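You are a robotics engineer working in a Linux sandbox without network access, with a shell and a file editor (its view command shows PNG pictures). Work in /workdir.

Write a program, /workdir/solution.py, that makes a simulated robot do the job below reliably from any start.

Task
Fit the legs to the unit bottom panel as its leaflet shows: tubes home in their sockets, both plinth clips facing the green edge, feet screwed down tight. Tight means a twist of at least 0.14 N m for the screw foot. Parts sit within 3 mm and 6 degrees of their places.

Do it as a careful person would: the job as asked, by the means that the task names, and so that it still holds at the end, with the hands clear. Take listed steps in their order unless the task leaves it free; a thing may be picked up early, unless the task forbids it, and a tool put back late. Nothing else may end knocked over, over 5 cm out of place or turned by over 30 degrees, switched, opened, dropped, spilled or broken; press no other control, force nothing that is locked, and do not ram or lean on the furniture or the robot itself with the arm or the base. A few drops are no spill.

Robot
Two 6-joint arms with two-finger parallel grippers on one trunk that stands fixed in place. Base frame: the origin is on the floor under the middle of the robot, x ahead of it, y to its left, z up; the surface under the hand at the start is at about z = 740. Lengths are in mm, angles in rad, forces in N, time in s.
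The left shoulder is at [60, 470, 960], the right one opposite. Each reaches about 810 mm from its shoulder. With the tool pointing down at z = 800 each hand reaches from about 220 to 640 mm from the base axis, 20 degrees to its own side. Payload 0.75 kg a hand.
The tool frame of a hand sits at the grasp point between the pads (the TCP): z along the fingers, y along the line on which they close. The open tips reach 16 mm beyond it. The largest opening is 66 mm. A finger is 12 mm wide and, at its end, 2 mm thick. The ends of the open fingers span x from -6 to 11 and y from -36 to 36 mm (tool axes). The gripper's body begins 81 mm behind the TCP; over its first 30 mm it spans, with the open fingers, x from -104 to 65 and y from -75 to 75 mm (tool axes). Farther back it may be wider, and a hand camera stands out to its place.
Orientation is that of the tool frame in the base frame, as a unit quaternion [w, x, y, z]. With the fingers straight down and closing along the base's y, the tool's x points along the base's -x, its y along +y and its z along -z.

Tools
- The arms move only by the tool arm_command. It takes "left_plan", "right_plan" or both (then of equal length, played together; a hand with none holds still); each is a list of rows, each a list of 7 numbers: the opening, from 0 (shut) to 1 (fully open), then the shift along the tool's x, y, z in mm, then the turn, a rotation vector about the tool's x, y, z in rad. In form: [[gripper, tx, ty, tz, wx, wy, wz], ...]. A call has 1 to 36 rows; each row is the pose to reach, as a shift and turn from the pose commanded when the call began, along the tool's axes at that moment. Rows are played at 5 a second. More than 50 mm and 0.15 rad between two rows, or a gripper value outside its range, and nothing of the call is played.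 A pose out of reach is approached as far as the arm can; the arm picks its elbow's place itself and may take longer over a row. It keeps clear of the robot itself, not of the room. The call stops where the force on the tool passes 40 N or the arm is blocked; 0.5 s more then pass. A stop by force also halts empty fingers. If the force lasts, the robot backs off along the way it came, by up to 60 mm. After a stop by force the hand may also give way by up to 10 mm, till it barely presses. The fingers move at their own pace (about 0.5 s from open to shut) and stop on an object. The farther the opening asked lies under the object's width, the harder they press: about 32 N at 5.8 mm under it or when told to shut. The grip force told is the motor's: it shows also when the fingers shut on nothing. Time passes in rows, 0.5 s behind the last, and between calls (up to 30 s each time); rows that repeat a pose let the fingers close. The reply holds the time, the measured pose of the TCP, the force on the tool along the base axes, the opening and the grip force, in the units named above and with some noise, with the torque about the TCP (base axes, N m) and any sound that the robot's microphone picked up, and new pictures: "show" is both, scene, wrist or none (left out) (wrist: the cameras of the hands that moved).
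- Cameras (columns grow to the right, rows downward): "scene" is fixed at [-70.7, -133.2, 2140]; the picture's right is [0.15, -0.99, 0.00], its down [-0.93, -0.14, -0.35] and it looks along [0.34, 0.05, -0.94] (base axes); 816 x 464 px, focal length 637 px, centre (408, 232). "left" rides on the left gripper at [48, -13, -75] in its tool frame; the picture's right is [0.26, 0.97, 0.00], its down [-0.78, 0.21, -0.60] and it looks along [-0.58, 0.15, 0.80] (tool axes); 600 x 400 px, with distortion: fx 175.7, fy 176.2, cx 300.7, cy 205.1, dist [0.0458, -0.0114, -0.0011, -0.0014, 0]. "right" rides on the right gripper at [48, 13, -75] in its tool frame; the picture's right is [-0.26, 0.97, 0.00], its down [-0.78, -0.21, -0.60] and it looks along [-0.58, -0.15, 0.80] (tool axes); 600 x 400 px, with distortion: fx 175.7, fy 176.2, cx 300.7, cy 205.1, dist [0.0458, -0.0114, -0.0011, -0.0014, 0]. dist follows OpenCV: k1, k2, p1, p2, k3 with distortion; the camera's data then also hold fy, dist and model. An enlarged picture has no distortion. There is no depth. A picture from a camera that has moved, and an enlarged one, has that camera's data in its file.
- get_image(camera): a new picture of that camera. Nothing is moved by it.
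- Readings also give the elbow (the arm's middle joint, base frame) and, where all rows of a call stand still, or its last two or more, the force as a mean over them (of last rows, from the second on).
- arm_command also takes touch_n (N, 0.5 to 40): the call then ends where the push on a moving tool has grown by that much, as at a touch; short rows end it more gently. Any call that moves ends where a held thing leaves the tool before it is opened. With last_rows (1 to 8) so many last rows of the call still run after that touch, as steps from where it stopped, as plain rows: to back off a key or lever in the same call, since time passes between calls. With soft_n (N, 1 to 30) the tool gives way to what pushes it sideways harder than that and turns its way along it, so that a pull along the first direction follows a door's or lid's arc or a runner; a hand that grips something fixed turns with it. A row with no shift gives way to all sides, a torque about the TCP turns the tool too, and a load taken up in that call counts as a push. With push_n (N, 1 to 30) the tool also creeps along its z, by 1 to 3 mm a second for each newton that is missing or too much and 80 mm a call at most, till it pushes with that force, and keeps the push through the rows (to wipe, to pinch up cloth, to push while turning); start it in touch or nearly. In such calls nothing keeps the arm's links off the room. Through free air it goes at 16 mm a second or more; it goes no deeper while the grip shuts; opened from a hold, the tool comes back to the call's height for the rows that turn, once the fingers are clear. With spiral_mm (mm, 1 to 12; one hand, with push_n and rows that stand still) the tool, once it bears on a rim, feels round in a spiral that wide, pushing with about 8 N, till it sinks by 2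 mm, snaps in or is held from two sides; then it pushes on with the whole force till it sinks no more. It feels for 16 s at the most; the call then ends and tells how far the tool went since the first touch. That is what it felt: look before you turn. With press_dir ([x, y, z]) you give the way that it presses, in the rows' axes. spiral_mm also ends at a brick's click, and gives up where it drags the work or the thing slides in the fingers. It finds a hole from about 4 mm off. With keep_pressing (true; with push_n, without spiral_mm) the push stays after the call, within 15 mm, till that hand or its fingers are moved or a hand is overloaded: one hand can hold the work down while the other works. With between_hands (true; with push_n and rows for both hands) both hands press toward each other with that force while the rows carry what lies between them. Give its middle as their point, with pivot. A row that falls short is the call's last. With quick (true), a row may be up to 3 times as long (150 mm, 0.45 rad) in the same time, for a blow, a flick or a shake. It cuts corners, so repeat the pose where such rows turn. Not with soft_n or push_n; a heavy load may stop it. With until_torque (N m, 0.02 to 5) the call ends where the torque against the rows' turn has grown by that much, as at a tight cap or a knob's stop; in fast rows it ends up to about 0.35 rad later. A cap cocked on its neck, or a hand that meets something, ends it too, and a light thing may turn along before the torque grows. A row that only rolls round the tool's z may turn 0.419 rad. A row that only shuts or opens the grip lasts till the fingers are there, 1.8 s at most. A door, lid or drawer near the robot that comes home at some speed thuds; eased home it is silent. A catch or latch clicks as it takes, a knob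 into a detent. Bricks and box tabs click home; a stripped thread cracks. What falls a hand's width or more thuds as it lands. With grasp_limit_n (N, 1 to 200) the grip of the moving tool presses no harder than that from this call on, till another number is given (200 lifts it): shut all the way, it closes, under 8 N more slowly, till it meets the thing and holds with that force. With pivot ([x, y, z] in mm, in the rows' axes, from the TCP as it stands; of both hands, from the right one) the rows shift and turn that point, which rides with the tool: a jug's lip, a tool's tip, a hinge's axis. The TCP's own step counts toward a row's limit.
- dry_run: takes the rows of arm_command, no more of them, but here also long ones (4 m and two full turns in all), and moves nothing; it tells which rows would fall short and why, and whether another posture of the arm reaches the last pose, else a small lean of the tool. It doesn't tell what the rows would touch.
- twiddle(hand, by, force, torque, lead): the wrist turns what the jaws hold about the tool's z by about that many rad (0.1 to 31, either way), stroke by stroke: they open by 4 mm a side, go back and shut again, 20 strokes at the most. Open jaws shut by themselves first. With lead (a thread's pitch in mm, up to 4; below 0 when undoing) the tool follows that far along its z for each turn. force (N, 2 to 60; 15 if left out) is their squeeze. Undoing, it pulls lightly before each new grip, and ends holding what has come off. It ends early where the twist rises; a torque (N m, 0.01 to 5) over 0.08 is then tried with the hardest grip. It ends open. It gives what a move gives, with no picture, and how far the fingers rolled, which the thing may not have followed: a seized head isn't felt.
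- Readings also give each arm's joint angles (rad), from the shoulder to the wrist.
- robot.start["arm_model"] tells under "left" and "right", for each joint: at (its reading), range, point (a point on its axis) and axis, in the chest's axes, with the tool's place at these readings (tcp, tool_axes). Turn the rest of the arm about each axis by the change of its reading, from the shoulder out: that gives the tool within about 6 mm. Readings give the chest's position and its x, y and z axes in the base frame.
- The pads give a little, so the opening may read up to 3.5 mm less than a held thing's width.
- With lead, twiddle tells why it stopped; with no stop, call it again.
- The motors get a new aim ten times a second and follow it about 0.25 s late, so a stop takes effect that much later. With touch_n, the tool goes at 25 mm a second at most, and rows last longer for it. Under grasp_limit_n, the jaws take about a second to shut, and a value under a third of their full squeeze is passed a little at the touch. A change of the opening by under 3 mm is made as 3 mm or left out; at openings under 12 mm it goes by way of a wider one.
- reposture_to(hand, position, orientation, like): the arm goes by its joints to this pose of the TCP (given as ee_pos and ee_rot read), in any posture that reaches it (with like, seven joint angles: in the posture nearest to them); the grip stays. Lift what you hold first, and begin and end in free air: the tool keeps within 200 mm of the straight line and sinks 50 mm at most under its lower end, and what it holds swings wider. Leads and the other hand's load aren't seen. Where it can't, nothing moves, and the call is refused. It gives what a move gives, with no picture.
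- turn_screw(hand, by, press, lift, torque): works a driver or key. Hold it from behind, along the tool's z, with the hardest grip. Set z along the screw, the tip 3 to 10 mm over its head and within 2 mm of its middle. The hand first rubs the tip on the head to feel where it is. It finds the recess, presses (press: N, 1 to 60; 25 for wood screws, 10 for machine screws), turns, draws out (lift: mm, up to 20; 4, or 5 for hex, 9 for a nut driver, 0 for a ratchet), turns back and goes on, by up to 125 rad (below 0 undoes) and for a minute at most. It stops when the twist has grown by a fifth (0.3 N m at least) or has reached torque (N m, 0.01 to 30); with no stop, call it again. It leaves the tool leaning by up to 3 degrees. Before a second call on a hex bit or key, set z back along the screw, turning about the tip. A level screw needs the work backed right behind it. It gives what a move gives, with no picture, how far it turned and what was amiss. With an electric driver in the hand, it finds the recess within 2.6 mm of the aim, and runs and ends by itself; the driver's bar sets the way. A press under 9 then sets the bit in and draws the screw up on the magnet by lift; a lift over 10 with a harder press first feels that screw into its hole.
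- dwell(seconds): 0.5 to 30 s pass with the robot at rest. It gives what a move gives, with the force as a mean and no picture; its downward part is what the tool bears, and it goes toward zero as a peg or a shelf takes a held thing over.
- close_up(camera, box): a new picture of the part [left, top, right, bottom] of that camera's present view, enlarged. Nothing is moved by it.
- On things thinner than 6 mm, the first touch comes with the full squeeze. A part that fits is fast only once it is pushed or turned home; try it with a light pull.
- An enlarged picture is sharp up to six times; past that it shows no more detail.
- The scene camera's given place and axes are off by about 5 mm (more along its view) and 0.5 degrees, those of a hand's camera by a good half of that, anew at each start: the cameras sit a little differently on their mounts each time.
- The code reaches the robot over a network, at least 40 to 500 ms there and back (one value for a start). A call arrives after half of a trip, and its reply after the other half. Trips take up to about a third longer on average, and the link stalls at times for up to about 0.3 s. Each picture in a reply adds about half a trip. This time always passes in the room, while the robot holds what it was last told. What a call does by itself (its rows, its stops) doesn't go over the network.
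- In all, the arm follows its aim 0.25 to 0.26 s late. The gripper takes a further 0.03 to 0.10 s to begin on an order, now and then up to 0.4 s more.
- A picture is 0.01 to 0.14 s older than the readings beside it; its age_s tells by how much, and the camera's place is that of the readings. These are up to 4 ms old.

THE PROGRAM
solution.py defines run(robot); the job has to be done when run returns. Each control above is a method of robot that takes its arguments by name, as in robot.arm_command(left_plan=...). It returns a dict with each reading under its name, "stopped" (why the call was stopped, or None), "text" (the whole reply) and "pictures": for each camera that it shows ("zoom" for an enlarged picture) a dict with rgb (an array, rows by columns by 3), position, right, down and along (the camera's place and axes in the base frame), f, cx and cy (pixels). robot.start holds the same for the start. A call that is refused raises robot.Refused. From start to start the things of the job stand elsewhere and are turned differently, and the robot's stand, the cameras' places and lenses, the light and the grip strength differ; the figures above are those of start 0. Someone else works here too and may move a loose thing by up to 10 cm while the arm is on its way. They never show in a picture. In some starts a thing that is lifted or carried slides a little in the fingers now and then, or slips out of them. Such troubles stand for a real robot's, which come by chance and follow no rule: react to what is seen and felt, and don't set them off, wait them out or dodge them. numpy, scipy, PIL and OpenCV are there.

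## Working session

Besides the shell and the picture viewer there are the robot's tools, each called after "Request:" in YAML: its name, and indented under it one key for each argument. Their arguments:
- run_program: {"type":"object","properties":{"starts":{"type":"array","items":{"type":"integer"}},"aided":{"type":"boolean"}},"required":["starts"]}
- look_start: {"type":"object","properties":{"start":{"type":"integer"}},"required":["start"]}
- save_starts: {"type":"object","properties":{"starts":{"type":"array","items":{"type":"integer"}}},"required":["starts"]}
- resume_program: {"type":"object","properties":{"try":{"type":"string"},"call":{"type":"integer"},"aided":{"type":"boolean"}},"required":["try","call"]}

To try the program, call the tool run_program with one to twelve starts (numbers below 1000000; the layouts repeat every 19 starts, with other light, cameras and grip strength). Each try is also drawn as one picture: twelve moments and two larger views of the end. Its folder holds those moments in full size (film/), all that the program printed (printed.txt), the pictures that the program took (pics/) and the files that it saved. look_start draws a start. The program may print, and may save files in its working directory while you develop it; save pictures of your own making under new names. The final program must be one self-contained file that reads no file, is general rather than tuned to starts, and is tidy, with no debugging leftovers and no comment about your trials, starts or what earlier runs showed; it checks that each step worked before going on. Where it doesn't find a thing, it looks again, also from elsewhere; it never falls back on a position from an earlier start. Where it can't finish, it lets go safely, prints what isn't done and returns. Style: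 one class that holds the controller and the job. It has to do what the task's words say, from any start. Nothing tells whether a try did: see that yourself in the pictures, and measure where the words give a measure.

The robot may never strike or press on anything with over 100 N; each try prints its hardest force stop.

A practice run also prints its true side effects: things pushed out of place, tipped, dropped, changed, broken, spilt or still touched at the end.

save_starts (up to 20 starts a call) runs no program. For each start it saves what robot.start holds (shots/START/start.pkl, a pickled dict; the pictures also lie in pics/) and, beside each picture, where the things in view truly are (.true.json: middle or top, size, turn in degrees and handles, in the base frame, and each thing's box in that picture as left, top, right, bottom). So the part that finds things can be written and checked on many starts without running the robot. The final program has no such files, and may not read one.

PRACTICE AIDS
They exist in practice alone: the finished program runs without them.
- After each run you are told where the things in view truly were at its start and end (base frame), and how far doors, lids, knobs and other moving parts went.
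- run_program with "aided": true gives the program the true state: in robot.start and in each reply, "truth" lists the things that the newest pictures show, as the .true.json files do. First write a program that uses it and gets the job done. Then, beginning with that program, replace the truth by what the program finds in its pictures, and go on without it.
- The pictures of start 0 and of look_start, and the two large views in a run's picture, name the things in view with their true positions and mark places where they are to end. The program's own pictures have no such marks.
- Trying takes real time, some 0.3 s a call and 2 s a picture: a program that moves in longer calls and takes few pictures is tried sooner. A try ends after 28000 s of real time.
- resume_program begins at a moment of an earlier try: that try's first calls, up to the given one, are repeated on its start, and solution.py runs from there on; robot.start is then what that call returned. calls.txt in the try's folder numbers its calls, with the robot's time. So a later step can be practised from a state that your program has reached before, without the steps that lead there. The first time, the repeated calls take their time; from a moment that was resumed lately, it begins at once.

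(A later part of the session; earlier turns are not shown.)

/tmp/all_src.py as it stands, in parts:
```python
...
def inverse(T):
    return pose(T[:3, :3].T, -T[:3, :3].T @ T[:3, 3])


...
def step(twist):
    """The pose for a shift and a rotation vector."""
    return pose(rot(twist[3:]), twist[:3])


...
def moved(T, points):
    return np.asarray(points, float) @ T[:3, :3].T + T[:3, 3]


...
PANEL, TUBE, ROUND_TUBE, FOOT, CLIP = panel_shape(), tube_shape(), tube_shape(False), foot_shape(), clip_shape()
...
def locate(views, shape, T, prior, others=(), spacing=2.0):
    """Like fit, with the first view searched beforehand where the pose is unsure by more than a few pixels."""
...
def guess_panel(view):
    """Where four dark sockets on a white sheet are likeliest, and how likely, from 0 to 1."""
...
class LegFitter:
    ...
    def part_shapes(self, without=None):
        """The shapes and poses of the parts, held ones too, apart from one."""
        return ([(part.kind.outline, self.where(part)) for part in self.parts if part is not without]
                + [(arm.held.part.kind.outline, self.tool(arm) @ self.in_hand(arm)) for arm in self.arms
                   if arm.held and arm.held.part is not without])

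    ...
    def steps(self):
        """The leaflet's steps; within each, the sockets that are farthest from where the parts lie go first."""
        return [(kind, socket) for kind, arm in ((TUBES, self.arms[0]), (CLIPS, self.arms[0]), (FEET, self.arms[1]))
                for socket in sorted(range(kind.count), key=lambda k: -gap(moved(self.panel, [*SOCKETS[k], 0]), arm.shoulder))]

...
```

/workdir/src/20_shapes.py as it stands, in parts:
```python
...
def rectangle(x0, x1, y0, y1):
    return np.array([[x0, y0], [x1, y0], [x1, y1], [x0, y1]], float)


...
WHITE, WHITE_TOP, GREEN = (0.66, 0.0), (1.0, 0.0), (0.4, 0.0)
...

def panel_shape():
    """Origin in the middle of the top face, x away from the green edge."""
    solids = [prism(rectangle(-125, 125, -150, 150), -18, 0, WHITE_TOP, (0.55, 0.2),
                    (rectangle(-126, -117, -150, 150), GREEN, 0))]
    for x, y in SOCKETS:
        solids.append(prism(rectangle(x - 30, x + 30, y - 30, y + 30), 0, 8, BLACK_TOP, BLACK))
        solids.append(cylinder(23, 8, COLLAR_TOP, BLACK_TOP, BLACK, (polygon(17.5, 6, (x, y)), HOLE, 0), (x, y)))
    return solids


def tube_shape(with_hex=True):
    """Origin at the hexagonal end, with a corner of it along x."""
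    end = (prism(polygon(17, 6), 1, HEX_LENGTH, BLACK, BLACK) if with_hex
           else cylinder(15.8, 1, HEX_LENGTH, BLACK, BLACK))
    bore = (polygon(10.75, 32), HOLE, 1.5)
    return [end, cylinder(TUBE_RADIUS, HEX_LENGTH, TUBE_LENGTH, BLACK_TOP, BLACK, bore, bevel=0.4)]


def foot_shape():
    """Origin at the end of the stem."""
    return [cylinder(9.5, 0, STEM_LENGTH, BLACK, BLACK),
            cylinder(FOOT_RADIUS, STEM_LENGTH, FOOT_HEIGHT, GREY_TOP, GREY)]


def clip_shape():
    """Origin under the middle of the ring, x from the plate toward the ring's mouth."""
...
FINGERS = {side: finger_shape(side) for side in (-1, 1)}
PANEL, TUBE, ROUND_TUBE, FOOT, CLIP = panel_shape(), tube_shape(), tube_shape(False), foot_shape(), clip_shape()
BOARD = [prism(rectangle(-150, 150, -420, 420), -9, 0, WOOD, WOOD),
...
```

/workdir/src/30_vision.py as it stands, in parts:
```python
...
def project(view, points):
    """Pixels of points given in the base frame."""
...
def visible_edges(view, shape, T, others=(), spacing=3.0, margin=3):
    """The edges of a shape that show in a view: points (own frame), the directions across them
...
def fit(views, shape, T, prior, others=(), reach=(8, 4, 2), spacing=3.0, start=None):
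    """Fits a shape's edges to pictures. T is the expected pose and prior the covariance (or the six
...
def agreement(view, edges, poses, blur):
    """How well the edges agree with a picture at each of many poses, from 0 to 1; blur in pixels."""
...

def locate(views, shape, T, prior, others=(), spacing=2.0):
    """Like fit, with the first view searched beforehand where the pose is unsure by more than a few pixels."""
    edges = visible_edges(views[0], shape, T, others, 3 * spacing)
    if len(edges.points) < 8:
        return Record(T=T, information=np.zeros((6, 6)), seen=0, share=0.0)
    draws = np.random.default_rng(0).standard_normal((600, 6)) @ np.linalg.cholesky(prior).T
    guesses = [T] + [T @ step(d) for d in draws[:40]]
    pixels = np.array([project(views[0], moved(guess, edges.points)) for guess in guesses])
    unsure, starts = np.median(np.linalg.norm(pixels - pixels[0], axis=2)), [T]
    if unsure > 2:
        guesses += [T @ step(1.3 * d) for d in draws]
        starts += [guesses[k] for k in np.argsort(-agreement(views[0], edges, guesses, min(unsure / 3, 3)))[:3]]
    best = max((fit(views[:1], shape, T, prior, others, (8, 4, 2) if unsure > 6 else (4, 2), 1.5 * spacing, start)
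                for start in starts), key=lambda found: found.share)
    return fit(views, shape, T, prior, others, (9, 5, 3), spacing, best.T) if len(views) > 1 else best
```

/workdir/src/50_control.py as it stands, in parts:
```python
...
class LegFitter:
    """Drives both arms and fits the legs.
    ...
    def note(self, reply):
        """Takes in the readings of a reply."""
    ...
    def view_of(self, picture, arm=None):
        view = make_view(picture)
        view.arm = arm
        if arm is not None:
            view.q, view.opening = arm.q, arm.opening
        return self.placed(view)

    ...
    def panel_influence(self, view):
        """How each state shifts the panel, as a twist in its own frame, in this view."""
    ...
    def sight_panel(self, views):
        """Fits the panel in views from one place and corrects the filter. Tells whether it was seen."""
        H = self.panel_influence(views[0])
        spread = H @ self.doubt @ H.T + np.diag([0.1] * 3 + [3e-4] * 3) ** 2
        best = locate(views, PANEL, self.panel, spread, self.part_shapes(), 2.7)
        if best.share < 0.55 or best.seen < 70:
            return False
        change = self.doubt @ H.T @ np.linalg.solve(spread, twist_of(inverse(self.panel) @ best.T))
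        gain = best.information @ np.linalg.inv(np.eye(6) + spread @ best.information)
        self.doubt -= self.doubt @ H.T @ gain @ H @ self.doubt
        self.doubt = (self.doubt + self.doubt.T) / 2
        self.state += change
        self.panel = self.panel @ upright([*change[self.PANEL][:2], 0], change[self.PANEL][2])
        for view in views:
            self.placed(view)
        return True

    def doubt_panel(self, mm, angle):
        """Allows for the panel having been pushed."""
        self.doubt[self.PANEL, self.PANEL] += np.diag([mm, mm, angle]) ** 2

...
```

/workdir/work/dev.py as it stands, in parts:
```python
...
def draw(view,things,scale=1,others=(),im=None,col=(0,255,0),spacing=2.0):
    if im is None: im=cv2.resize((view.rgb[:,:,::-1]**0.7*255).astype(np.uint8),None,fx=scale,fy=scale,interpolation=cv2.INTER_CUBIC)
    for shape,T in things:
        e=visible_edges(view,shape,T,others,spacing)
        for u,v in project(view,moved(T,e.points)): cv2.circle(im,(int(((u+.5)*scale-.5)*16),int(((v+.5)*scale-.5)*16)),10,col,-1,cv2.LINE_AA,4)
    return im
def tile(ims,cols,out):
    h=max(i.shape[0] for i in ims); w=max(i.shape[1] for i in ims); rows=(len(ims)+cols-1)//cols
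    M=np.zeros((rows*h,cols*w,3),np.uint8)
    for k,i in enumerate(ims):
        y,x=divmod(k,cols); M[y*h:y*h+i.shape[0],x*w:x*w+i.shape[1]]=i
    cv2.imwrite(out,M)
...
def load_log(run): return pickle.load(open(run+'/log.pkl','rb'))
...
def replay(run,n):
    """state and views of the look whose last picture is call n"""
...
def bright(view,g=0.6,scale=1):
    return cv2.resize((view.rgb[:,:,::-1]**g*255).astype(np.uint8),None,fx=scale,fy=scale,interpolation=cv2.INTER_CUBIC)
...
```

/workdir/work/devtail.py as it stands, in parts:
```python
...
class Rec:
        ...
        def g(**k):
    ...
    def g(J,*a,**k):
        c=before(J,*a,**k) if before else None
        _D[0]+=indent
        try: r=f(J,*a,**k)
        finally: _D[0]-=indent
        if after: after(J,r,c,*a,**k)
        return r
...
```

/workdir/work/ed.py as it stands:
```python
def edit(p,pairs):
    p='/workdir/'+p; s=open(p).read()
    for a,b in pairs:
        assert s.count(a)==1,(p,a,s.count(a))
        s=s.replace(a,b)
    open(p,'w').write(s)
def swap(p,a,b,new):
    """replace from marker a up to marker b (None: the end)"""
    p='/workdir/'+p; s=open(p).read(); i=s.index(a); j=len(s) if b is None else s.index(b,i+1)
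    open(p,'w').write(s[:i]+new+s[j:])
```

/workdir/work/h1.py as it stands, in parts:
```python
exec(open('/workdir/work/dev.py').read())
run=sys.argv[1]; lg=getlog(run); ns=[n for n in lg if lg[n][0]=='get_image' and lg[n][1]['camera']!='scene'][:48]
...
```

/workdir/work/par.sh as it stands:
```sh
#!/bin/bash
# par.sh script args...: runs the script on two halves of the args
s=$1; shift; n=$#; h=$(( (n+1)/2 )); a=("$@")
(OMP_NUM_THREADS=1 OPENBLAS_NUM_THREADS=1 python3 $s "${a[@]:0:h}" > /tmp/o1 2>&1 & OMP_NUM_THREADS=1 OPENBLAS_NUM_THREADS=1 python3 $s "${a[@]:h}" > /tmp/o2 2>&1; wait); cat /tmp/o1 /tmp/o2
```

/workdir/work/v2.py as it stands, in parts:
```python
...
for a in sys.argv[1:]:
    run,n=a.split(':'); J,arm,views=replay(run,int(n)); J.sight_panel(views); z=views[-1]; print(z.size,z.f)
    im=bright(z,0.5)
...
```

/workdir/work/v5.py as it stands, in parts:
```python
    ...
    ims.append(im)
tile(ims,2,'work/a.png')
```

```bash
cd /workdir && cat > work/v6.py <<'EOF'
exec(open('/workdir/work/dev.py').read())
ims=[]
for a in sys.argv[1:]:
    run,n=a.split(':'); J,arm,views=replay(run,int(n)); z=views[0]; im=bright(z,0.6)
    H=J.panel_influence(z); spread=H@J.doubt@H.T+np.diag([0.1]*3+[3e-4]*3)**2
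    draw(z,[(PANEL,J.panel)],im=im,col=(255,0,0),spacing=6)
    b=locate(views,PANEL,J.panel,spread,J.part_shapes(),2.7); print(a,b.share,b.seen,np.sqrt(np.diag(spread)))
    draw(z,[(PANEL,b.T)],im=im,others=J.part_shapes(),col=(0,0,255),spacing=3); ims.append(im)
tile(ims,3,'work/a.png')
EOF
python3 work/v6.py 016_start0:5 016_start13:5 016_start14:14 016_start13:446 016_start13:451 016_start13:454
```

```text
016_start0:5 0.5710437710437711 297.0 [33.78 32.76 13.23  0.03  0.03  0.2 ]
016_start13:5 0.5932423651721896 307.80000000000007 [33.95 33.04 14.89  0.03  0.03  0.2 ]
016_start14:14 0.5080789946140036 222.79999999999998 [14.09 17.54 12.25  0.03  0.03  0.04]
016_start13:446 0.5863697705802969 592.8 [4.69 2.62 4.21 0.01 0.01 0.01]
016_start13:451 0.6383087111563933 392.59999999999997 [1.71 1.77 1.61 0.   0.   0.01]
016_start13:454 0.9674796747967479 24.6 [1.79 2.29 1.51 0.   0.   0.01]
```

View /workdir/work/a.png

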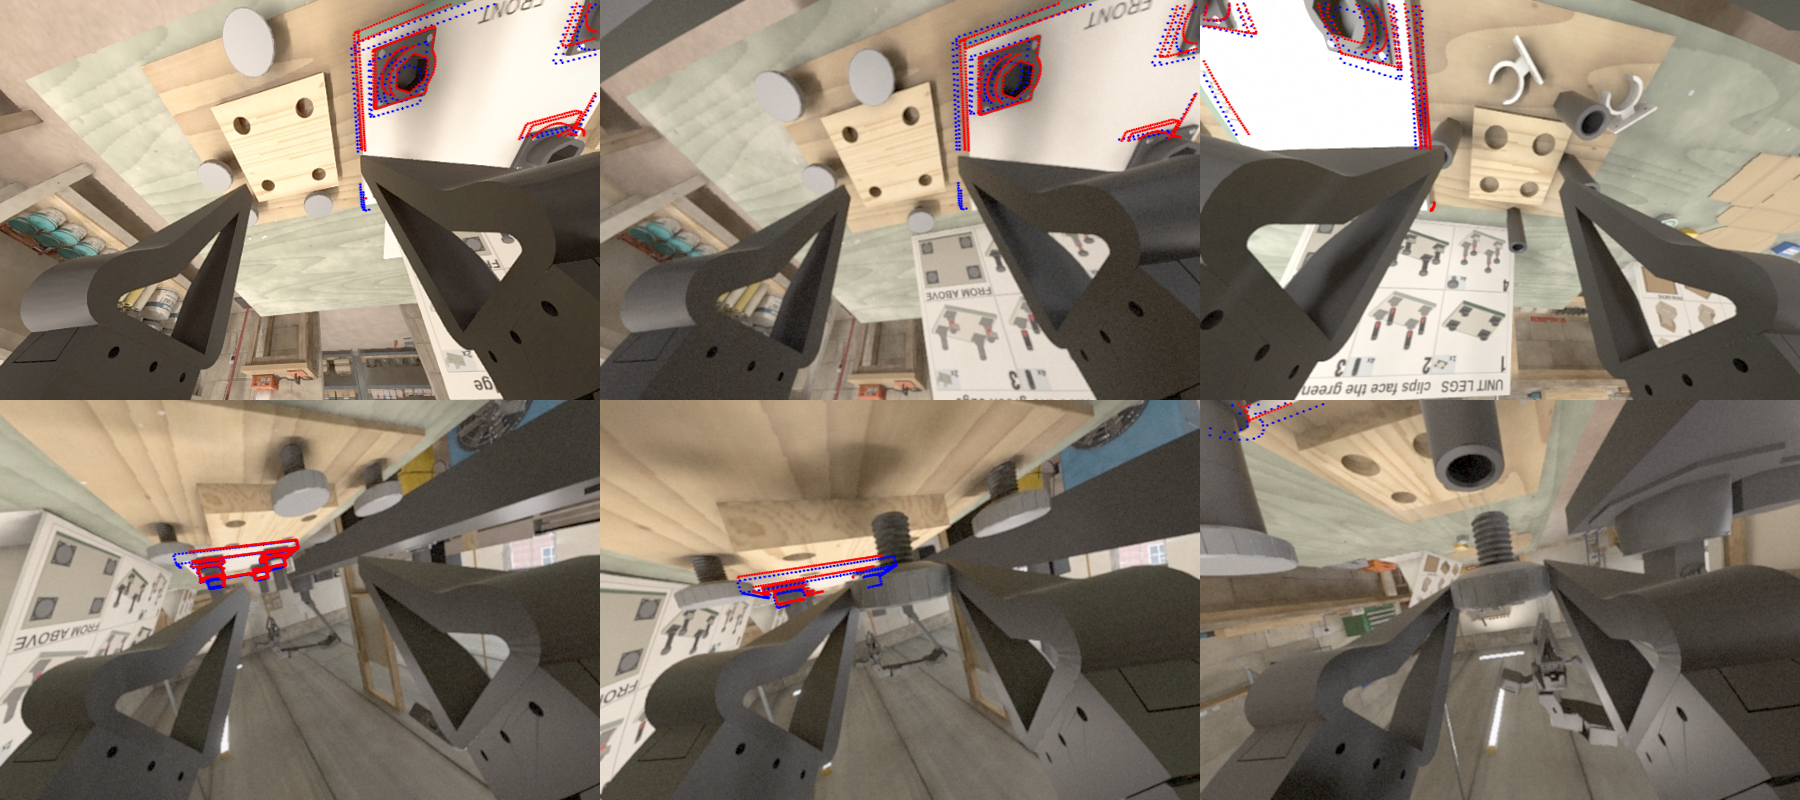

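```bash
cd /workdir && cat > /tmp/e.py <<'EOF'
exec(open('/workdir/work/ed.py').read())
swap('src/30_vision.py',"\ndef locate(",None,'''def locate(views, shape, T, prior, others=(), spacing=2.0):
    """Like fit, with the first view searched beforehand, coarse to fine, where the pose is unsure by some pixels."""
    view, edges = views[0], visible_edges(views[0], shape, T, others, 3 * spacing)
    if len(edges.points) < 8:
        return Record(T=T, information=np.zeros((6, 6)), seen=0, share=0.0)
    draws = steps(np.random.default_rng(0).standard_normal((800, 6)) @ np.linalg.cholesky(prior).T, 1.0)
    pixels = project(view, edges.points @ (T @ draws[:40])[:, :3, :3].transpose(0, 2, 1) + (T @ draws[:40])[:, None, :3, 3])
    unsure, leaders = np.median(np.linalg.norm(pixels - project(view, moved(T, edges.points)), axis=2)), T[None]
    for scale in (1.3, 0.5, 0.2):
        if unsure * scale > 2:
            twists = np.random.default_rng(1).standard_normal((800, 6)) @ np.linalg.cholesky(prior).T
            guesses = np.resize(leaders, (800, 4, 4)) @ steps(twists, scale)
            leaders = guesses[np.argsort(-agreement(view, edges, guesses, min(unsure * scale / 4, 6)))[:20]]
    best = max((fit(views[:1], shape, T, prior, others, (8, 4, 2) if unsure > 6 else (4, 2), 1.5 * spacing, start)
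                for start in [T, *leaders[:3 * (len(leaders) > 1)]]), key=lambda found: found.share)
    return fit(views, shape, T, prior, others, (9, 5, 3), spacing, best.T) if len(views) > 1 else best
''')
swap('src/30_vision.py',"    draws = steps(","    best = max(",'''    twists = np.random.default_rng(0).standard_normal((3, 800, 6)) @ np.linalg.cholesky(prior).T
    pixels = np.array([project(view, moved(T @ step(twist), edges.points)) for twist in [np.zeros(6), *twists[0, :30]]])
    unsure, leaders = np.median(np.linalg.norm(pixels - pixels[0], axis=2)), T[None]
    for draws, scale in zip(twists, (1.3, 0.5, 0.2)):
        if unsure * scale > 2:
            guesses = np.resize(leaders, (len(draws), 4, 4)) @ [step(scale * twist) for twist in draws]
            leaders = guesses[np.argsort(-agreement(view, edges, guesses, min(unsure * scale / 4, 6)))[:20]]
''')
EOF
python3 /tmp/e.py; cat > work/h2.py <<'EOF'
exec(open('/workdir/work/dev.py').read())
for run in sys.argv[1:]:
    lg=load_log('/workdir/runs/'+run); J=LegFitter(Record(start=lg[0][2])); views=[]
    V=[J.view_of(lg[0][2]['pictures'][a.name],a) for a in J.arms]+[J.view_of(lg[0][2]['pictures']['scene'])]
    for e in lg[1:21]:
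        if 'left_ee_pos' in e[2]: J.note(e[2])
        elif e[0]=='get_image':
            c=e[1]['camera']; (V if c=='scene' else views).append(J.view_of(e[2]['pictures'][c],None if c=='scene' else J.arms[c=='right']))
    J.panel=max((guess_panel(v) for v in V),key=lambda g:g[1])[0]; J.doubt_panel(20,.1); out=[]
    for z in views[:8]:
        H=J.panel_influence(z); spread=H@J.doubt@H.T+np.diag([0.1]*3+[3e-4]*3)**2
        b=locate([z],PANEL,J.panel,spread,[],2.7); out.append('%.2f/%3d'%(b.share,b.seen))
    print(run[-7:],*out,flush=True)
EOF
work/par.sh work/h2.py 014_start{19,20,21,22,23,24,25,26,27,28,29,30} 016_start{0,2,13,14}
```

```text
start19 0.88/285 0.95/222 0.91/710 0.94/441 0.93/293 0.98/208 0.93/715 0.94/423
start20 0.88/309 0.96/241 0.91/699 0.95/453 0.93/314 0.97/193 0.92/664 0.92/375
start21 0.89/353 0.95/221 0.91/716 0.94/491 0.92/281 0.95/208 0.92/705 0.94/421
start22 0.89/354 0.98/211 0.90/676 0.94/408 0.91/311 0.97/207 0.91/694 0.92/413
start23 0.74/435 0.77/189 0.74/665 0.73/408 0.78/450 0.74/202 0.78/701 0.74/396
start24 0.91/405 0.96/270 0.92/709 0.94/436 0.91/289 0.99/208 0.91/657 0.90/399
start25 0.88/376 0.98/220 0.93/709 0.95/460 0.89/316 0.98/210 0.89/663 0.92/429
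start26 0.86/391 0.99/223 0.92/712 0.96/469 0.94/344 0.96/211 0.93/692 0.94/440
start27 0.88/303 0.98/199 0.93/685 0.95/406 0.93/363 0.99/207 0.92/675 0.93/409
start28 0.83/306 0.94/226 0.87/700 0.94/450 0.92/469 0.98/206 0.93/717 0.95/442
start29 0.90/254 0.97/211 0.92/710 0.94/440 0.89/475 0.96/209 0.90/706 0.92/428
start30 0.90/333 0.98/208 0.93/709 0.95/427 0.93/437 0.98/208 0.96/679 0.94/425
_start0 0.90/284 0.97/213 0.93/672 0.96/395 0.97/272 0.96/187 0.95/671 0.93/385
_start2 0.87/350 0.98/207 0.92/680 0.96/473 0.90/304 0.98/214 0.91/653 0.92/406
start13 0.90/251 0.96/206 0.89/612 0.96/390 0.97/281 0.98/207 0.95/665 0.92/383
start14 0.79/280 0.95/251 0.90/618 0.88/475 0.57/201 0.86/241 0.84/657 0.85/465
```

```bash
cd /workdir && cat > /tmp/e.py <<'EOF'
exec(open('/workdir/work/ed.py').read())
edit('src/20_shapes.py',[("def panel_shape():","def panel_shape(marked=True):"),("(rectangle(-126, -117, -150, 150), GREEN, 0))]","(rectangle(-126, -117, -150, 150), GREEN, 0) if marked else None)]"),
("PANEL, TUBE, ROUND_TUBE, FOOT, CLIP = panel_shape(), tube_shape(), tube_shape(False), foot_shape(), clip_shape()",
 "PANEL, PLAIN_PANEL, TUBE, ROUND_TUBE = panel_shape(), panel_shape(False), tube_shape(), tube_shape(False)\nFOOT, CLIP = foot_shape(), clip_shape()")])
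edit('src/50_control.py',[("""        H = self.panel_influence(views[0])
""","""        eye = moved(inverse(self.panel), views[0].T[:3, 3])
        if eye[2] < 0.4 * (np.hypot(*eye[:2]) - 130):
            return False
        H = self.panel_influence(views[0])
"""),("locate(views, PANEL, self.panel,","locate(views, PLAIN_PANEL if self.board is None else PANEL, self.panel,"),("best.share < 0.55","best.share < 0.7")])
EOF
python3 /tmp/e.py; grep -B1 "refit foot\|  hold 0" runs/016_start0/log.txt | grep panel | sed 's/ *#\([0-9]*\).*/\1/' | tr '\n' ' '; sed -i 's/z=views\[-1\]; print(z.size,z.f)/z=views[-1]/' work/v2.py; python3 work/v2.py 016_start13:364 016_start13:369 016_start13:372 016_start13:388 016_start13:442 016_start13:745
```

```text
32 51 59 79 101 109 117 137 156 175 195 209 217 223 229 233 241 249 252 307 311 319 329 333 384 388 398 407 415 418 472 476 486 492 498 501 509 515 521 524 532 542 545 593 
```

View /workdir/work/a.png

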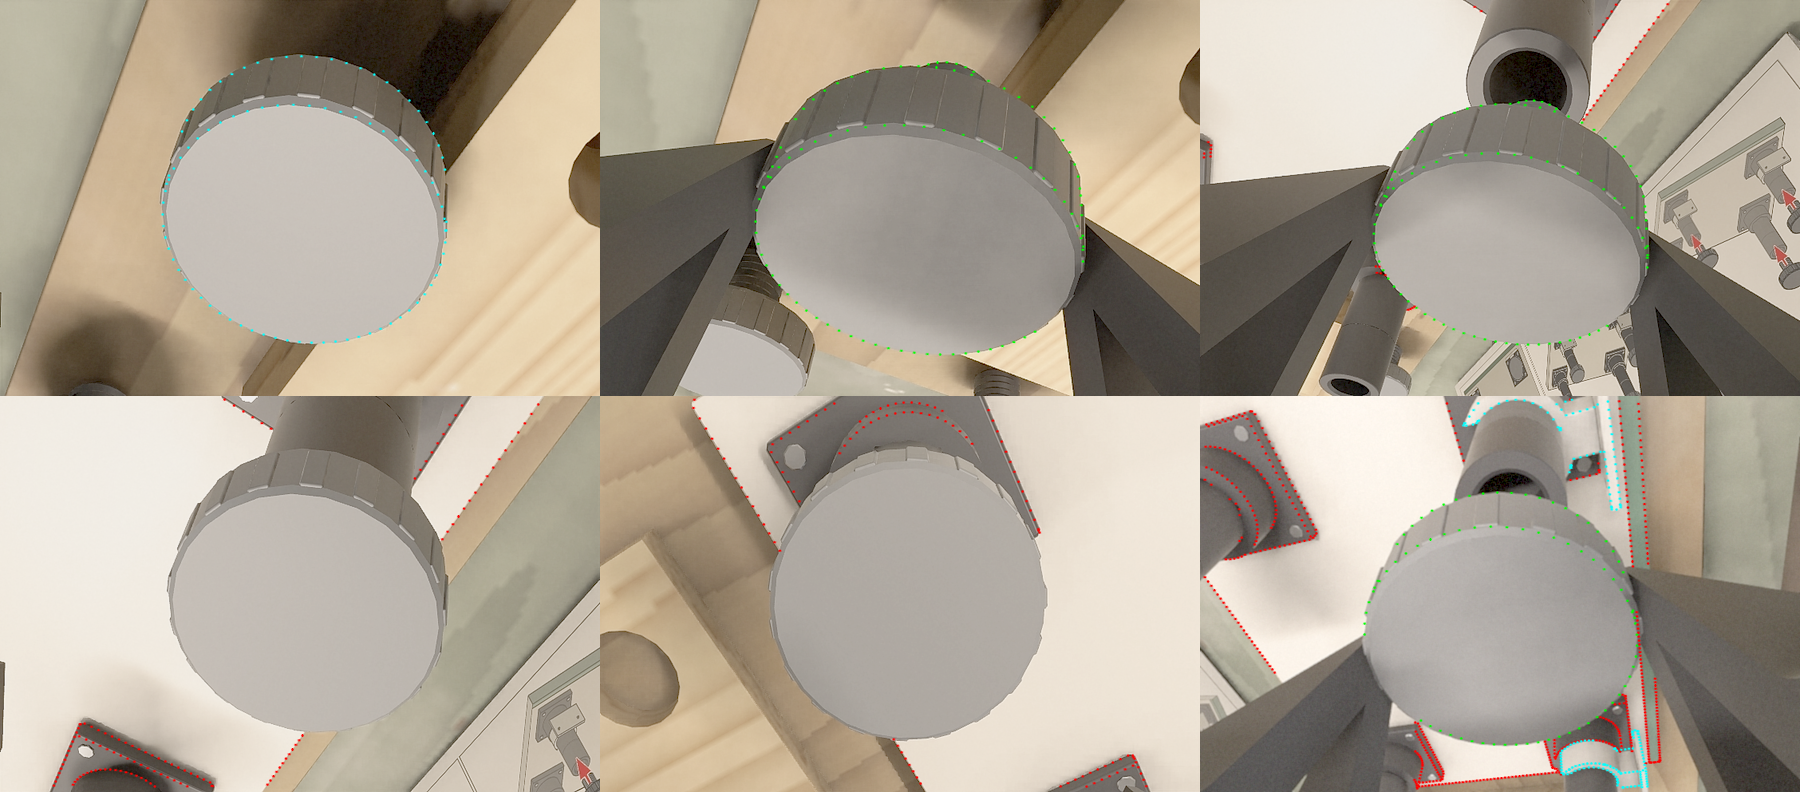

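```bash
cd /workdir && ls && wc -l src/*.py && cat work/build.sh && cat src/10_geometry.py src/20_shapes.py
```

```text
__pycache__
pics
runs
shots
snap
solution.py
src
start0
work
  100 src/10_geometry.py
  162 src/20_shapes.py
  162 src/30_vision.py
  155 src/35_search.py
   66 src/40_arm.py
  153 src/45_plan.py
  230 src/50_control.py
   75 src/55_travel.py
   78 src/60_route.py
  155 src/65_find.py
  180 src/70_handle.py
   66 src/75_screw.py
   98 src/80_job.py
 1680 total
#!/bin/bash
cd /workdir; cat src/[0-8]*.py work/devtail.py "$@" > solution.py; python3 -m py_compile solution.py
from types import SimpleNamespace as Record

import cv2
import numpy as np
from scipy.spatial import ConvexHull
from scipy.spatial.transform import Rotation

DEG = np.pi / 180
UP = np.array([0.0, 0.0, 1.0])


# ---------------------------------------------------------------- geometry

def pose(R=np.eye(3), p=(0, 0, 0)):
    T = np.eye(4)
    T[:3, :3], T[:3, 3] = R, p
    return T


def inverse(T):
    return pose(T[:3, :3].T, -T[:3, :3].T @ T[:3, 3])


def rot(vector):
    return cv2.Rodrigues(np.asarray(vector, float))[0]


def rotvec(R):
    return Rotation.from_matrix(R).as_rotvec()


def shift(x=0.0, y=0.0, z=0.0):
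    return pose(p=(x, y, z))


def upright(p, yaw=0.0):
    return pose(rot(UP * yaw), p)


def step(twist):
    """The pose for a shift and a rotation vector."""
    return pose(rot(twist[3:]), twist[:3])


def twist_of(T):
    return np.r_[T[:3, 3], rotvec(T[:3, :3])]


def moved(T, points):
    return np.asarray(points, float) @ T[:3, :3].T + T[:3, 3]


def adjoint(T):
    """Carries small twists from the frame T into the frame that T is given in."""
    R = T[:3, :3]
    return np.block([[R, np.cross(T[:3, 3], R.T).T], [np.zeros((3, 3)), R]])


def unit(v):
    return v / np.maximum(np.linalg.norm(v, axis=-1, keepdims=True), 1e-9)


def wrap(angle, period=2 * np.pi):
    return (angle + period / 2) % period - period / 2


def bearing(v):
    return np.arctan2(v[1], v[0])


def flat(angle):
    return np.array([np.cos(angle), np.sin(angle), 0.0])


def gap(a, b):
    """Level distance between two points."""
    return float(np.hypot(a[0] - b[0], a[1] - b[1]))


def attitude(heading, lean):
    """Tool axes with the jaws level and the fingers leaning from straight down toward a heading."""
    return rot(UP * heading) @ rot([0, np.pi - lean, 0])


def orthonormal(M):
    u, _, vt = np.linalg.svd(np.asarray(M, float))
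    return u @ vt


def between(A, B, share):
    """The pose that share of the way from A to B."""
    turn = rotvec(A[:3, :3].T @ B[:3, :3])
    return pose(A[:3, :3] @ rot(turn * share), A[:3, 3] + (B[:3, 3] - A[:3, 3]) * share)


def apart(A, B):
    """Distance and angle between two poses."""
    d = twist_of(inverse(A) @ B)
    return np.linalg.norm(d[:3]), np.linalg.norm(d[3:])


# ---------------------------------------------------------------- shapes of the parts

def polygon(radius, corners, middle=(0, 0)):
    a = np.arange(corners) * 2 * np.pi / corners
    return np.c_[np.cos(a), np.sin(a)] * radius + middle


def rectangle(x0, x1, y0, y1):
    return np.array([[x0, y0], [x1, y0], [x1, y1], [x0, y1]], float)


def sides(outline):
    """Outward normals and offsets of a convex outline that runs anticlockwise."""
    d = np.roll(outline, -1, 0) - outline
    n = unit(np.c_[d[:, 1], -d[:, 0]])
    return n, (n * outline).sum(1)


def prism(outline, z0, z1, top, side, mark=None, radius=None, bevel=0.0):
    """A convex upright solid with the tones of its faces. mark is (outline, tone, depth) of a patch or a hole in
    its top. A round one may have a bevel round its top."""
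    n, offset = sides(outline)
    middle = np.r_[outline.mean(0), (z0 + z1) / 2]
    planes = [np.c_[n, 0 * offset, offset], [[0, 0, -1, -z0], [0, 0, 1, z1]]]
    rings = [(outline, z0), (outline, z1 - bevel)] + ([(mark[0], z1 - mark[2])] if mark else [])
    if bevel:
        planes.insert(0, np.c_[n, 1 + 0 * offset, offset + z1 - bevel])
        rings.append((outline - bevel * unit(outline - middle[:2]), z1))
    planes = np.vstack(planes)
    return Record(outline=outline, z0=z0, z1=z1, top=top, side=side, mark=mark, radius=radius, rings=rings,
                  normals=planes[:, :3], offsets=planes[:, 3], middle=middle,
                  bound=np.hypot(np.linalg.norm(outline - middle[:2], axis=1).max(), (z1 - z0) / 2))


def cylinder(radius, z0, z1, top, side, mark=None, middle=(0, 0), bevel=0.0):
    return prism(polygon(radius, 32, middle), z0, z1, top, side, mark, radius, bevel)


# A tone is what a face is expected to look like: (brightness, warmth of colour).
HOLE, BLACK, BLACK_TOP = (0.0, 0.0), (0.12, 0.0), (0.2, 0.0)
GREY, GREY_TOP = (0.27, 0.0), (0.52, 0.0)
WHITE, WHITE_TOP, GREEN = (0.66, 0.0), (1.0, 0.0), (0.4, 0.0)
WOOD, TABLE = (0.55, 0.35), (0.5, 0.15)

TABLE_Z, BOARD_Z, PANEL_Z = 740.0, 749.0, 767.0
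SOCKETS = np.array([[-75.0, 105.0], [-75.0, -105.0], [75.0, 105.0], [75.0, -105.0]])  # green edge first
COLLAR_TOP, SOCKET_FLOOR = 30.0, 8.0  # over the panel's face
THREAD_START, THREAD_END, PITCH = 90.0, 78.0, 3.0  # where a foot's stem ends, over the panel's face
TUBE_LENGTH, TUBE_RADIUS, HEX_LENGTH = 96.0, 17.0, 22.0
FOOT_HEIGHT, FOOT_RADIUS, STEM_LENGTH = 44.0, 26.0, 30.0
CLIP_HEIGHT, RING_HEIGHT, RING_RADIUS, PLATE_FACE = 32.0, 19.0, 21.5, 34.4


def panel_shape(marked=True):
    """Origin in the middle of the top face, x away from the green edge."""
    solids = [prism(rectangle(-125, 125, -150, 150), -18, 0, WHITE_TOP, (0.55, 0.2),
                    (rectangle(-126, -117, -150, 150), GREEN, 0) if marked else None)]
    for x, y in SOCKETS:
        solids.append(prism(rectangle(x - 30, x + 30, y - 30, y + 30), 0, 8, BLACK_TOP, BLACK))
        solids.append(cylinder(23, 8, COLLAR_TOP, BLACK_TOP, BLACK, (polygon(17.5, 6, (x, y)), HOLE, 0), (x, y)))
    return solids


def tube_shape(with_hex=True):
    """Origin at the hexagonal end, with a corner of it along x."""
    end = (prism(polygon(17, 6), 1, HEX_LENGTH, BLACK, BLACK) if with_hex
           else cylinder(15.8, 1, HEX_LENGTH, BLACK, BLACK))
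    bore = (polygon(10.75, 32), HOLE, 1.5)
    return [end, cylinder(TUBE_RADIUS, HEX_LENGTH, TUBE_LENGTH, BLACK_TOP, BLACK, bore, bevel=0.4)]


def foot_shape():
    """Origin at the end of the stem."""
    return [cylinder(9.5, 0, STEM_LENGTH, BLACK, BLACK),
            cylinder(FOOT_RADIUS, STEM_LENGTH, FOOT_HEIGHT, GREY_TOP, GREY)]


def clip_shape():
    """Origin under the middle of the ring, x from the plate toward the ring's mouth."""
    solids = [prism(rectangle(-PLATE_FACE, 3.3 - PLATE_FACE, -25, 25), 0, CLIP_HEIGHT, WHITE_TOP, WHITE),
              prism(rectangle(3 - PLATE_FACE, -19, -7.6, 7.6), 0, RING_HEIGHT, WHITE_TOP, WHITE)]
    inner = np.linspace(48, 312, 14)
    outer = np.r_[39, inner[1:-1], 321]
    for k in range(13):
        piece = [flat(inner[k] * DEG) * 17.5, flat(outer[k] * DEG) * RING_RADIUS,
                 flat(outer[k + 1] * DEG) * RING_RADIUS, flat(inner[k + 1] * DEG) * 17.5]
        solids.append(prism(np.array(piece)[:, :2], 0, RING_HEIGHT, WHITE_TOP, WHITE))
    return solids


def finger_shape(side):
    """A hull round one finger, with the origin in its pad."""
    corners = np.array([[k * x, side * y, z] for k in (-1, 1) for x, y, z in
                        [(7.5, -0.5, 17), (7.5, 3, 17), (19, -0.5, -36), (19, 20, -32), (30, -0.5, -54),
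                         (30, 27, -54), (30, -0.5, -85), (30, 27, -85)]])
    planes = np.unique(ConvexHull(corners).equations.round(5), axis=0)
    return [Record(normals=planes[:, :3], offsets=-planes[:, 3], top=BLACK, side=BLACK, mark=None,
                   middle=np.array([0, side * 12, -40.0]), bound=62)]


FINGERS = {side: finger_shape(side) for side in (-1, 1)}
PANEL, PLAIN_PANEL, TUBE, ROUND_TUBE = panel_shape(), panel_shape(False), tube_shape(), tube_shape(False)
FOOT, CLIP = foot_shape(), clip_shape()
BOARD = [prism(rectangle(-150, 150, -420, 420), -9, 0, WOOD, WOOD),
         prism(rectangle(-48, 105, 192, 336), 0, 20, WOOD, WOOD),
         prism(rectangle(-87, 73, -345, -195), 0, 28, WOOD, WOOD)]
LEAFLET_LEAN = 28.7 * DEG
LEAFLET = [prism(rectangle(-1, 1, -208, 208), 0, 302, WHITE, WHITE)]
SURROUNDINGS = [prism(rectangle(-500, 1500, -1500, 1500), 0, TABLE_Z, TABLE, TABLE),
                prism(rectangle(-500, 180, -600, 600), 0, 810, BLACK, BLACK),
                *(cylinder(115, 0, 1020, BLACK, BLACK, middle=(60, y)) for y in (-470, 470))]


def cast(things, eye, rays):
    """Distance, tone and number of the first of the (shape, pose) things that each ray meets."""
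    depth = np.full(len(rays), np.inf)
    tone = np.tile(WOOD, (len(rays), 1))
    owner = np.full(len(rays), -1)
    for number, (shape, T) in enumerate(things):
        origin, d = moved(inverse(T), eye), rays @ T[:3, :3]
        for s in shape:
            to = s.middle - origin
            along = d @ to
            near = np.flatnonzero((to @ to - along ** 2 < s.bound ** 2) & (along > -s.bound))
            if not len(near):
                continue
            slope = d[near] @ s.normals.T
            t = (s.offsets - s.normals @ origin) / np.where(np.abs(slope) < 1e-9, 1e-9, slope)
            entering = np.where(slope <= -1e-9, t, -np.inf)
            first, face = entering.max(1), entering.argmax(1)
            hit = (first < np.where(slope > -1e-9, t, np.inf).min(1)) & (first > 0) & (first < depth[near])
            k, on_top = near[hit], face[hit] == len(s.normals) - 1
            depth[k], owner[k] = first[hit], number
            tone[k] = np.where(on_top[:, None], s.top, s.side)
            if s.mark is not None:
                n, offset = sides(s.mark[0])
                spot = (origin + d[k] * (depth[k] + s.mark[2] / np.maximum(-d[k, 2], 0.05))[:, None])[:, :2]
                tone[k[on_top & (spot @ n.T < offset).all(1)]] = s.mark[1]
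    return depth, tone, owner


def edge_points(shape, eye, spacing):
    """Points and directions along all creases, marks and contours of a shape seen from eye."""
    lines = []
    for s in shape:
        for outline, z in s.rings:
            a = np.c_[outline, np.full(len(outline), z)]
            lines.append(np.stack([a, np.roll(a, -1, 0)], 1))
        posts = s.outline
        if s.radius:
            to = eye[:2] - s.middle[:2]
            half = np.arccos(min(1.0, s.radius / max(np.linalg.norm(to), 1e-6)))
            posts = np.array([s.middle[:2] + s.radius * flat(bearing(to) + k * half)[:2] for k in (-1, 1)])
        lines.append(np.stack([np.c_[posts, np.full(len(posts), z)] for z in (s.z0, s.z1)], 1))
    lines = np.concatenate(lines)
    d = lines[:, 1] - lines[:, 0]
    count = np.maximum(1, np.round(np.linalg.norm(d, axis=1) / spacing)).astype(int)
    k = np.repeat(np.arange(len(lines)), count)
    share = (np.arange(len(k)) - np.repeat(np.cumsum(count) - count, count) + 0.5) / count[k]
    return lines[k, 0] + d[k] * share[:, None], unit(d[k])
```

```bash
cd /workdir && cat src/30_vision.py
```

```text
# ---------------------------------------------------------------- pictures

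def make_view(picture, T=None):
    """A picture with its lens, its pose, and its brightness and warmth as two channels."""
    rgb = picture["rgb"].astype(np.float32) / 255
    light = cv2.GaussianBlur(rgb.mean(2), (0, 0), 0.6)
    soft = cv2.GaussianBlur(rgb, (0, 0), 0.9)
    warmth = (soft[..., 0] - soft[..., 2]) / (soft[..., 0] + soft[..., 2] + 0.25)
    told = pose(orthonormal(np.array([picture[k] for k in ("right", "down", "along")]).T), picture["position"])
    return Record(rgb=rgb, tones=np.dstack([light, warmth]), told=told, T=told if T is None else T,
                  f=np.array([picture["f"], picture.get("fy", picture["f"])]),
                  centre=np.array([picture["cx"], picture["cy"]]), dist=np.array(picture["dist"]) if "dist" in picture else None,
                  size=np.array(rgb.shape[1::-1]), screens=[])


def project(view, points):
    """Pixels of points given in the base frame."""
    p = (points - view.T[:3, 3]) @ view.T[:3, :3]
    xy = p[..., :2] / np.maximum(p[..., 2:], 1e-2)
    if view.dist is not None:
        k1, k2, p1, p2, k3 = view.dist
        x, y = xy[..., 0], xy[..., 1]
        r2 = np.minimum(x * x + y * y, 4.6)
        gain = 1 + r2 * (k1 + r2 * (k2 + r2 * k3))
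        xy = np.stack([x * gain + 2 * p1 * x * y + p2 * (r2 + 2 * x * x),
                       y * gain + 2 * p2 * x * y + p1 * (r2 + 2 * y * y)], -1)
    return xy * view.f + view.centre - 0.5


def in_picture(view, pixels, margin=3):
    return ((pixels > margin) & (pixels < view.size - 1 - margin)).all(-1)


def sample(image, pixels):
    """The image's values at pixels, an array of shape (rows, columns, 2)."""
    pixels = np.clip(pixels, -1e4, 1e4).astype(np.float32)
    return cv2.remap(image, pixels, None, cv2.INTER_LINEAR, borderMode=cv2.BORDER_REPLICATE)


def visible_edges(view, shape, T, others=(), spacing=3.0, margin=3):
    """The edges of a shape that show in a view: points (own frame), the directions across them
    and the step in tone that is expected along those directions."""
    eye = view.T[:3, 3]
    local, along = edge_points(shape, moved(inverse(T), eye), spacing)
    points, along = moved(T, local), along @ T[:3, :3].T
    across = np.cross(along, unit(points - eye))
    keep = in_picture(view, project(view, points), margin) & (np.linalg.norm(across, axis=1) > 0.25)
    local, points, along, across = local[keep], points[keep], along[keep], unit(across[keep])
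    count = len(points)
    rays = unit(np.vstack([points + 0.4 * across, points - 0.4 * across]) - eye)
    depth, tone, owner = cast([(shape, T), *others], eye, rays)
    distance = np.linalg.norm(points - eye, axis=1)
    nearer = np.where(depth[:count] < depth[count:], owner[:count], owner[count:])
    change = tone[:count] - tone[count:]
    outline = (owner[:count] != owner[count:]) & (nearer == 0)
    keep = ((owner[:count] == 0) | (owner[count:] == 0)) & ((np.abs(change).sum(1) > 0.05) | outline)
    keep &= np.abs(np.minimum(depth[:count], depth[count:]) - distance) < 6
    keep &= cast(view.screens, eye, rays[:count])[0] > distance
    R = T[:3, :3]
    return Record(points=local[keep], along=along[keep] @ R, across=across[keep] @ R, change=change[keep])


def edge_frames(view, edges, T):
    """Pixels of the edge points, and the normals to the edges there."""
    points = moved(T, edges.points)
    pixels = project(view, points)
    along = unit(project(view, points + 0.2 * edges.along @ T[:3, :3].T) - pixels)
    normal = np.c_[-along[:, 1], along[:, 0]]
    side = ((project(view, points + 0.2 * edges.across @ T[:3, :3].T) - pixels) * normal).sum(1)
    return pixels, normal * np.where(side < 0, -1, 1)[:, None]


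def match_edges(view, edges, T, reach):
    """For each edge point the best step of tone within reach pixels: where it is, the normal, its strength."""
    pixels, normal = edge_frames(view, edges, T)
    offsets = np.arange(-reach - 1.5, reach + 1.6, 0.5)
    line = pixels[:, None] + normal[:, None] * offsets[:, None]
    along = np.c_[-normal[:, 1], normal[:, 0]][:, None]
    profile = sum(sample(view.tones, line + k * along) for k in (-1.5, 0, 1.5)) / 3
    slope = profile[:, 4:] - profile[:, :-4]
    response = np.maximum((slope * unit(edges.change)[:, None]).sum(2), 0.55 * np.linalg.norm(slope, axis=2))
    offsets = offsets[2:-2]
    peak = (response[:, 1:-1] >= response[:, :-2]) & (response[:, 1:-1] > response[:, 2:])
    strength = response[:, 1:-1] / (0.15 + np.minimum(profile[:, 5:-1, 0], profile[:, 1:-5, 0]))
    merit = np.where(peak, np.tanh(strength / 0.5) * (1 - 0.5 * (offsets[1:-1] / reach) ** 2), 0)
    best, rows = merit.argmax(1), np.arange(len(pixels))
    a, b, c = (response[rows, best + k] for k in range(3))
    found = offsets[best + 1] + 0.25 * np.clip((c - a) / np.maximum(2 * b - a - c, 1e-6), -1, 1)
    strength = np.where(merit[rows, best] > 0, strength[rows, best], 0)
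    return pixels + normal * found[:, None], normal, strength


def fit(views, shape, T, prior, others=(), reach=(8, 4, 2), spacing=3.0, start=None):
    """Fits a shape's edges to pictures. T is the expected pose and prior the covariance (or the six
    deviations) of a twist in its frame. Gives the pose, the pictures' information about such a twist,
    the number of edge points in view and the share of them that was found."""
    prior = np.asarray(prior, float)
    stiffness = np.linalg.inv(np.diag(prior ** 2) if prior.ndim == 1 else prior)
    now = T if start is None else start
    information, seen, share = np.zeros((6, 6)), 0, 0.0
    sharpest = max(view.f[0] for view in views)
    for pixels in reach:
        sets = []
        for view in views:
            edges = visible_edges(view, shape, now, others, spacing)
            if len(edges.points):
                own = max(2.0, round(pixels * view.f[0] / sharpest))
                sets.append((view, edges, own, *match_edges(view, edges, now, own)))
        if not sets:
            return Record(T=T, information=np.zeros((6, 6)), seen=0, share=0.0)
        for narrowing in (1.0, 0.6, 0.4, 0.3):
            information, pull, found, wanted = np.zeros((6, 6)), np.zeros(6), 0.0, 0.0
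            for view, edges, own, target, normal, strength in sets:
                at = project(view, moved(now, edges.points))
                miss = ((target - at) * normal).sum(1)
                J = np.stack([((project(view, moved(now @ step(d), edges.points)) - at) * normal).sum(1) / d.sum()
                              for d in np.diag([0.02] * 3 + [2e-4] * 3)], 1)
                width = max(0.7, own * narrowing)
                trust = np.clip(np.linalg.norm(edges.change, axis=1) / 0.25, 0.4, 1)
                weight = trust * np.clip(strength / 0.15, 0, 1) ** 2 / (1 + (miss / width) ** 2) ** 2
                weight /= (0.8 + 0.2 * own) ** 2
                information += J.T @ (J * weight[:, None])
                pull += J.T @ (weight * miss)
                found += (trust * ((strength > 0.06) & (np.abs(miss) < 1.5))).sum()
                wanted += trust.sum()
            now = now @ step(np.linalg.solve(information + stiffness, pull - stiffness @ twist_of(inverse(T) @ now)))
            seen, share = wanted, found / wanted
    return Record(T=now, information=information, seen=seen, share=share)


def agreement(view, edges, poses, blur):
    """How well the edges agree with a picture at each of many poses, from 0 to 1; blur in pixels."""
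    if not len(edges.points):
        return np.zeros(len(poses))
    tones = cv2.GaussianBlur(view.tones, (0, 0), blur)
    poses = np.asarray(poses)
    R, p = poses[:, :3, :3].transpose(0, 2, 1), poses[:, None, :3, 3]
    points = edges.points @ R + p
    pixels = project(view, points)
    normal = unit(project(view, points + 0.2 * edges.across @ R) - pixels) * (1 + blur)
    a, b = sample(tones, pixels + normal), sample(tones, pixels - normal)
    strength = ((a - b) * unit(edges.change)).sum(2) / (0.15 + np.minimum(a[..., 0], b[..., 0]))
    trust = np.minimum(1, np.linalg.norm(edges.change, axis=1) / 0.25)
    return (np.tanh(strength / 0.5) * in_picture(view, pixels)) @ trust / trust.sum()


def locate(views, shape, T, prior, others=(), spacing=2.0):
    """Like fit, with the first view searched beforehand, coarse to fine, where the pose is unsure by some pixels."""
    view, edges = views[0], visible_edges(views[0], shape, T, others, 3 * spacing)
    if len(edges.points) < 8:
        return Record(T=T, information=np.zeros((6, 6)), seen=0, share=0.0)
    twists = np.random.default_rng(0).standard_normal((3, 800, 6)) @ np.linalg.cholesky(prior).T
    pixels = np.array([project(view, moved(T @ step(twist), edges.points)) for twist in [np.zeros(6), *twists[0, :30]]])
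    unsure, leaders = np.median(np.linalg.norm(pixels - pixels[0], axis=2)), T[None]
    for draws, scale in zip(twists, (1.3, 0.5, 0.2)):
        if unsure * scale > 2:
            guesses = np.resize(leaders, (len(draws), 4, 4)) @ [step(scale * twist) for twist in draws]
            leaders = guesses[np.argsort(-agreement(view, edges, guesses, min(unsure * scale / 4, 6)))[:20]]
    best = max((fit(views[:1], shape, T, prior, others, (8, 4, 2) if unsure > 6 else (4, 2), 1.5 * spacing, start)
                for start in [T, *leaders[:3 * (len(leaders) > 1)]]), key=lambda found: found.share)
    return fit(views, shape, T, prior, others, (9, 5, 3), spacing, best.T) if len(views) > 1 else best
```

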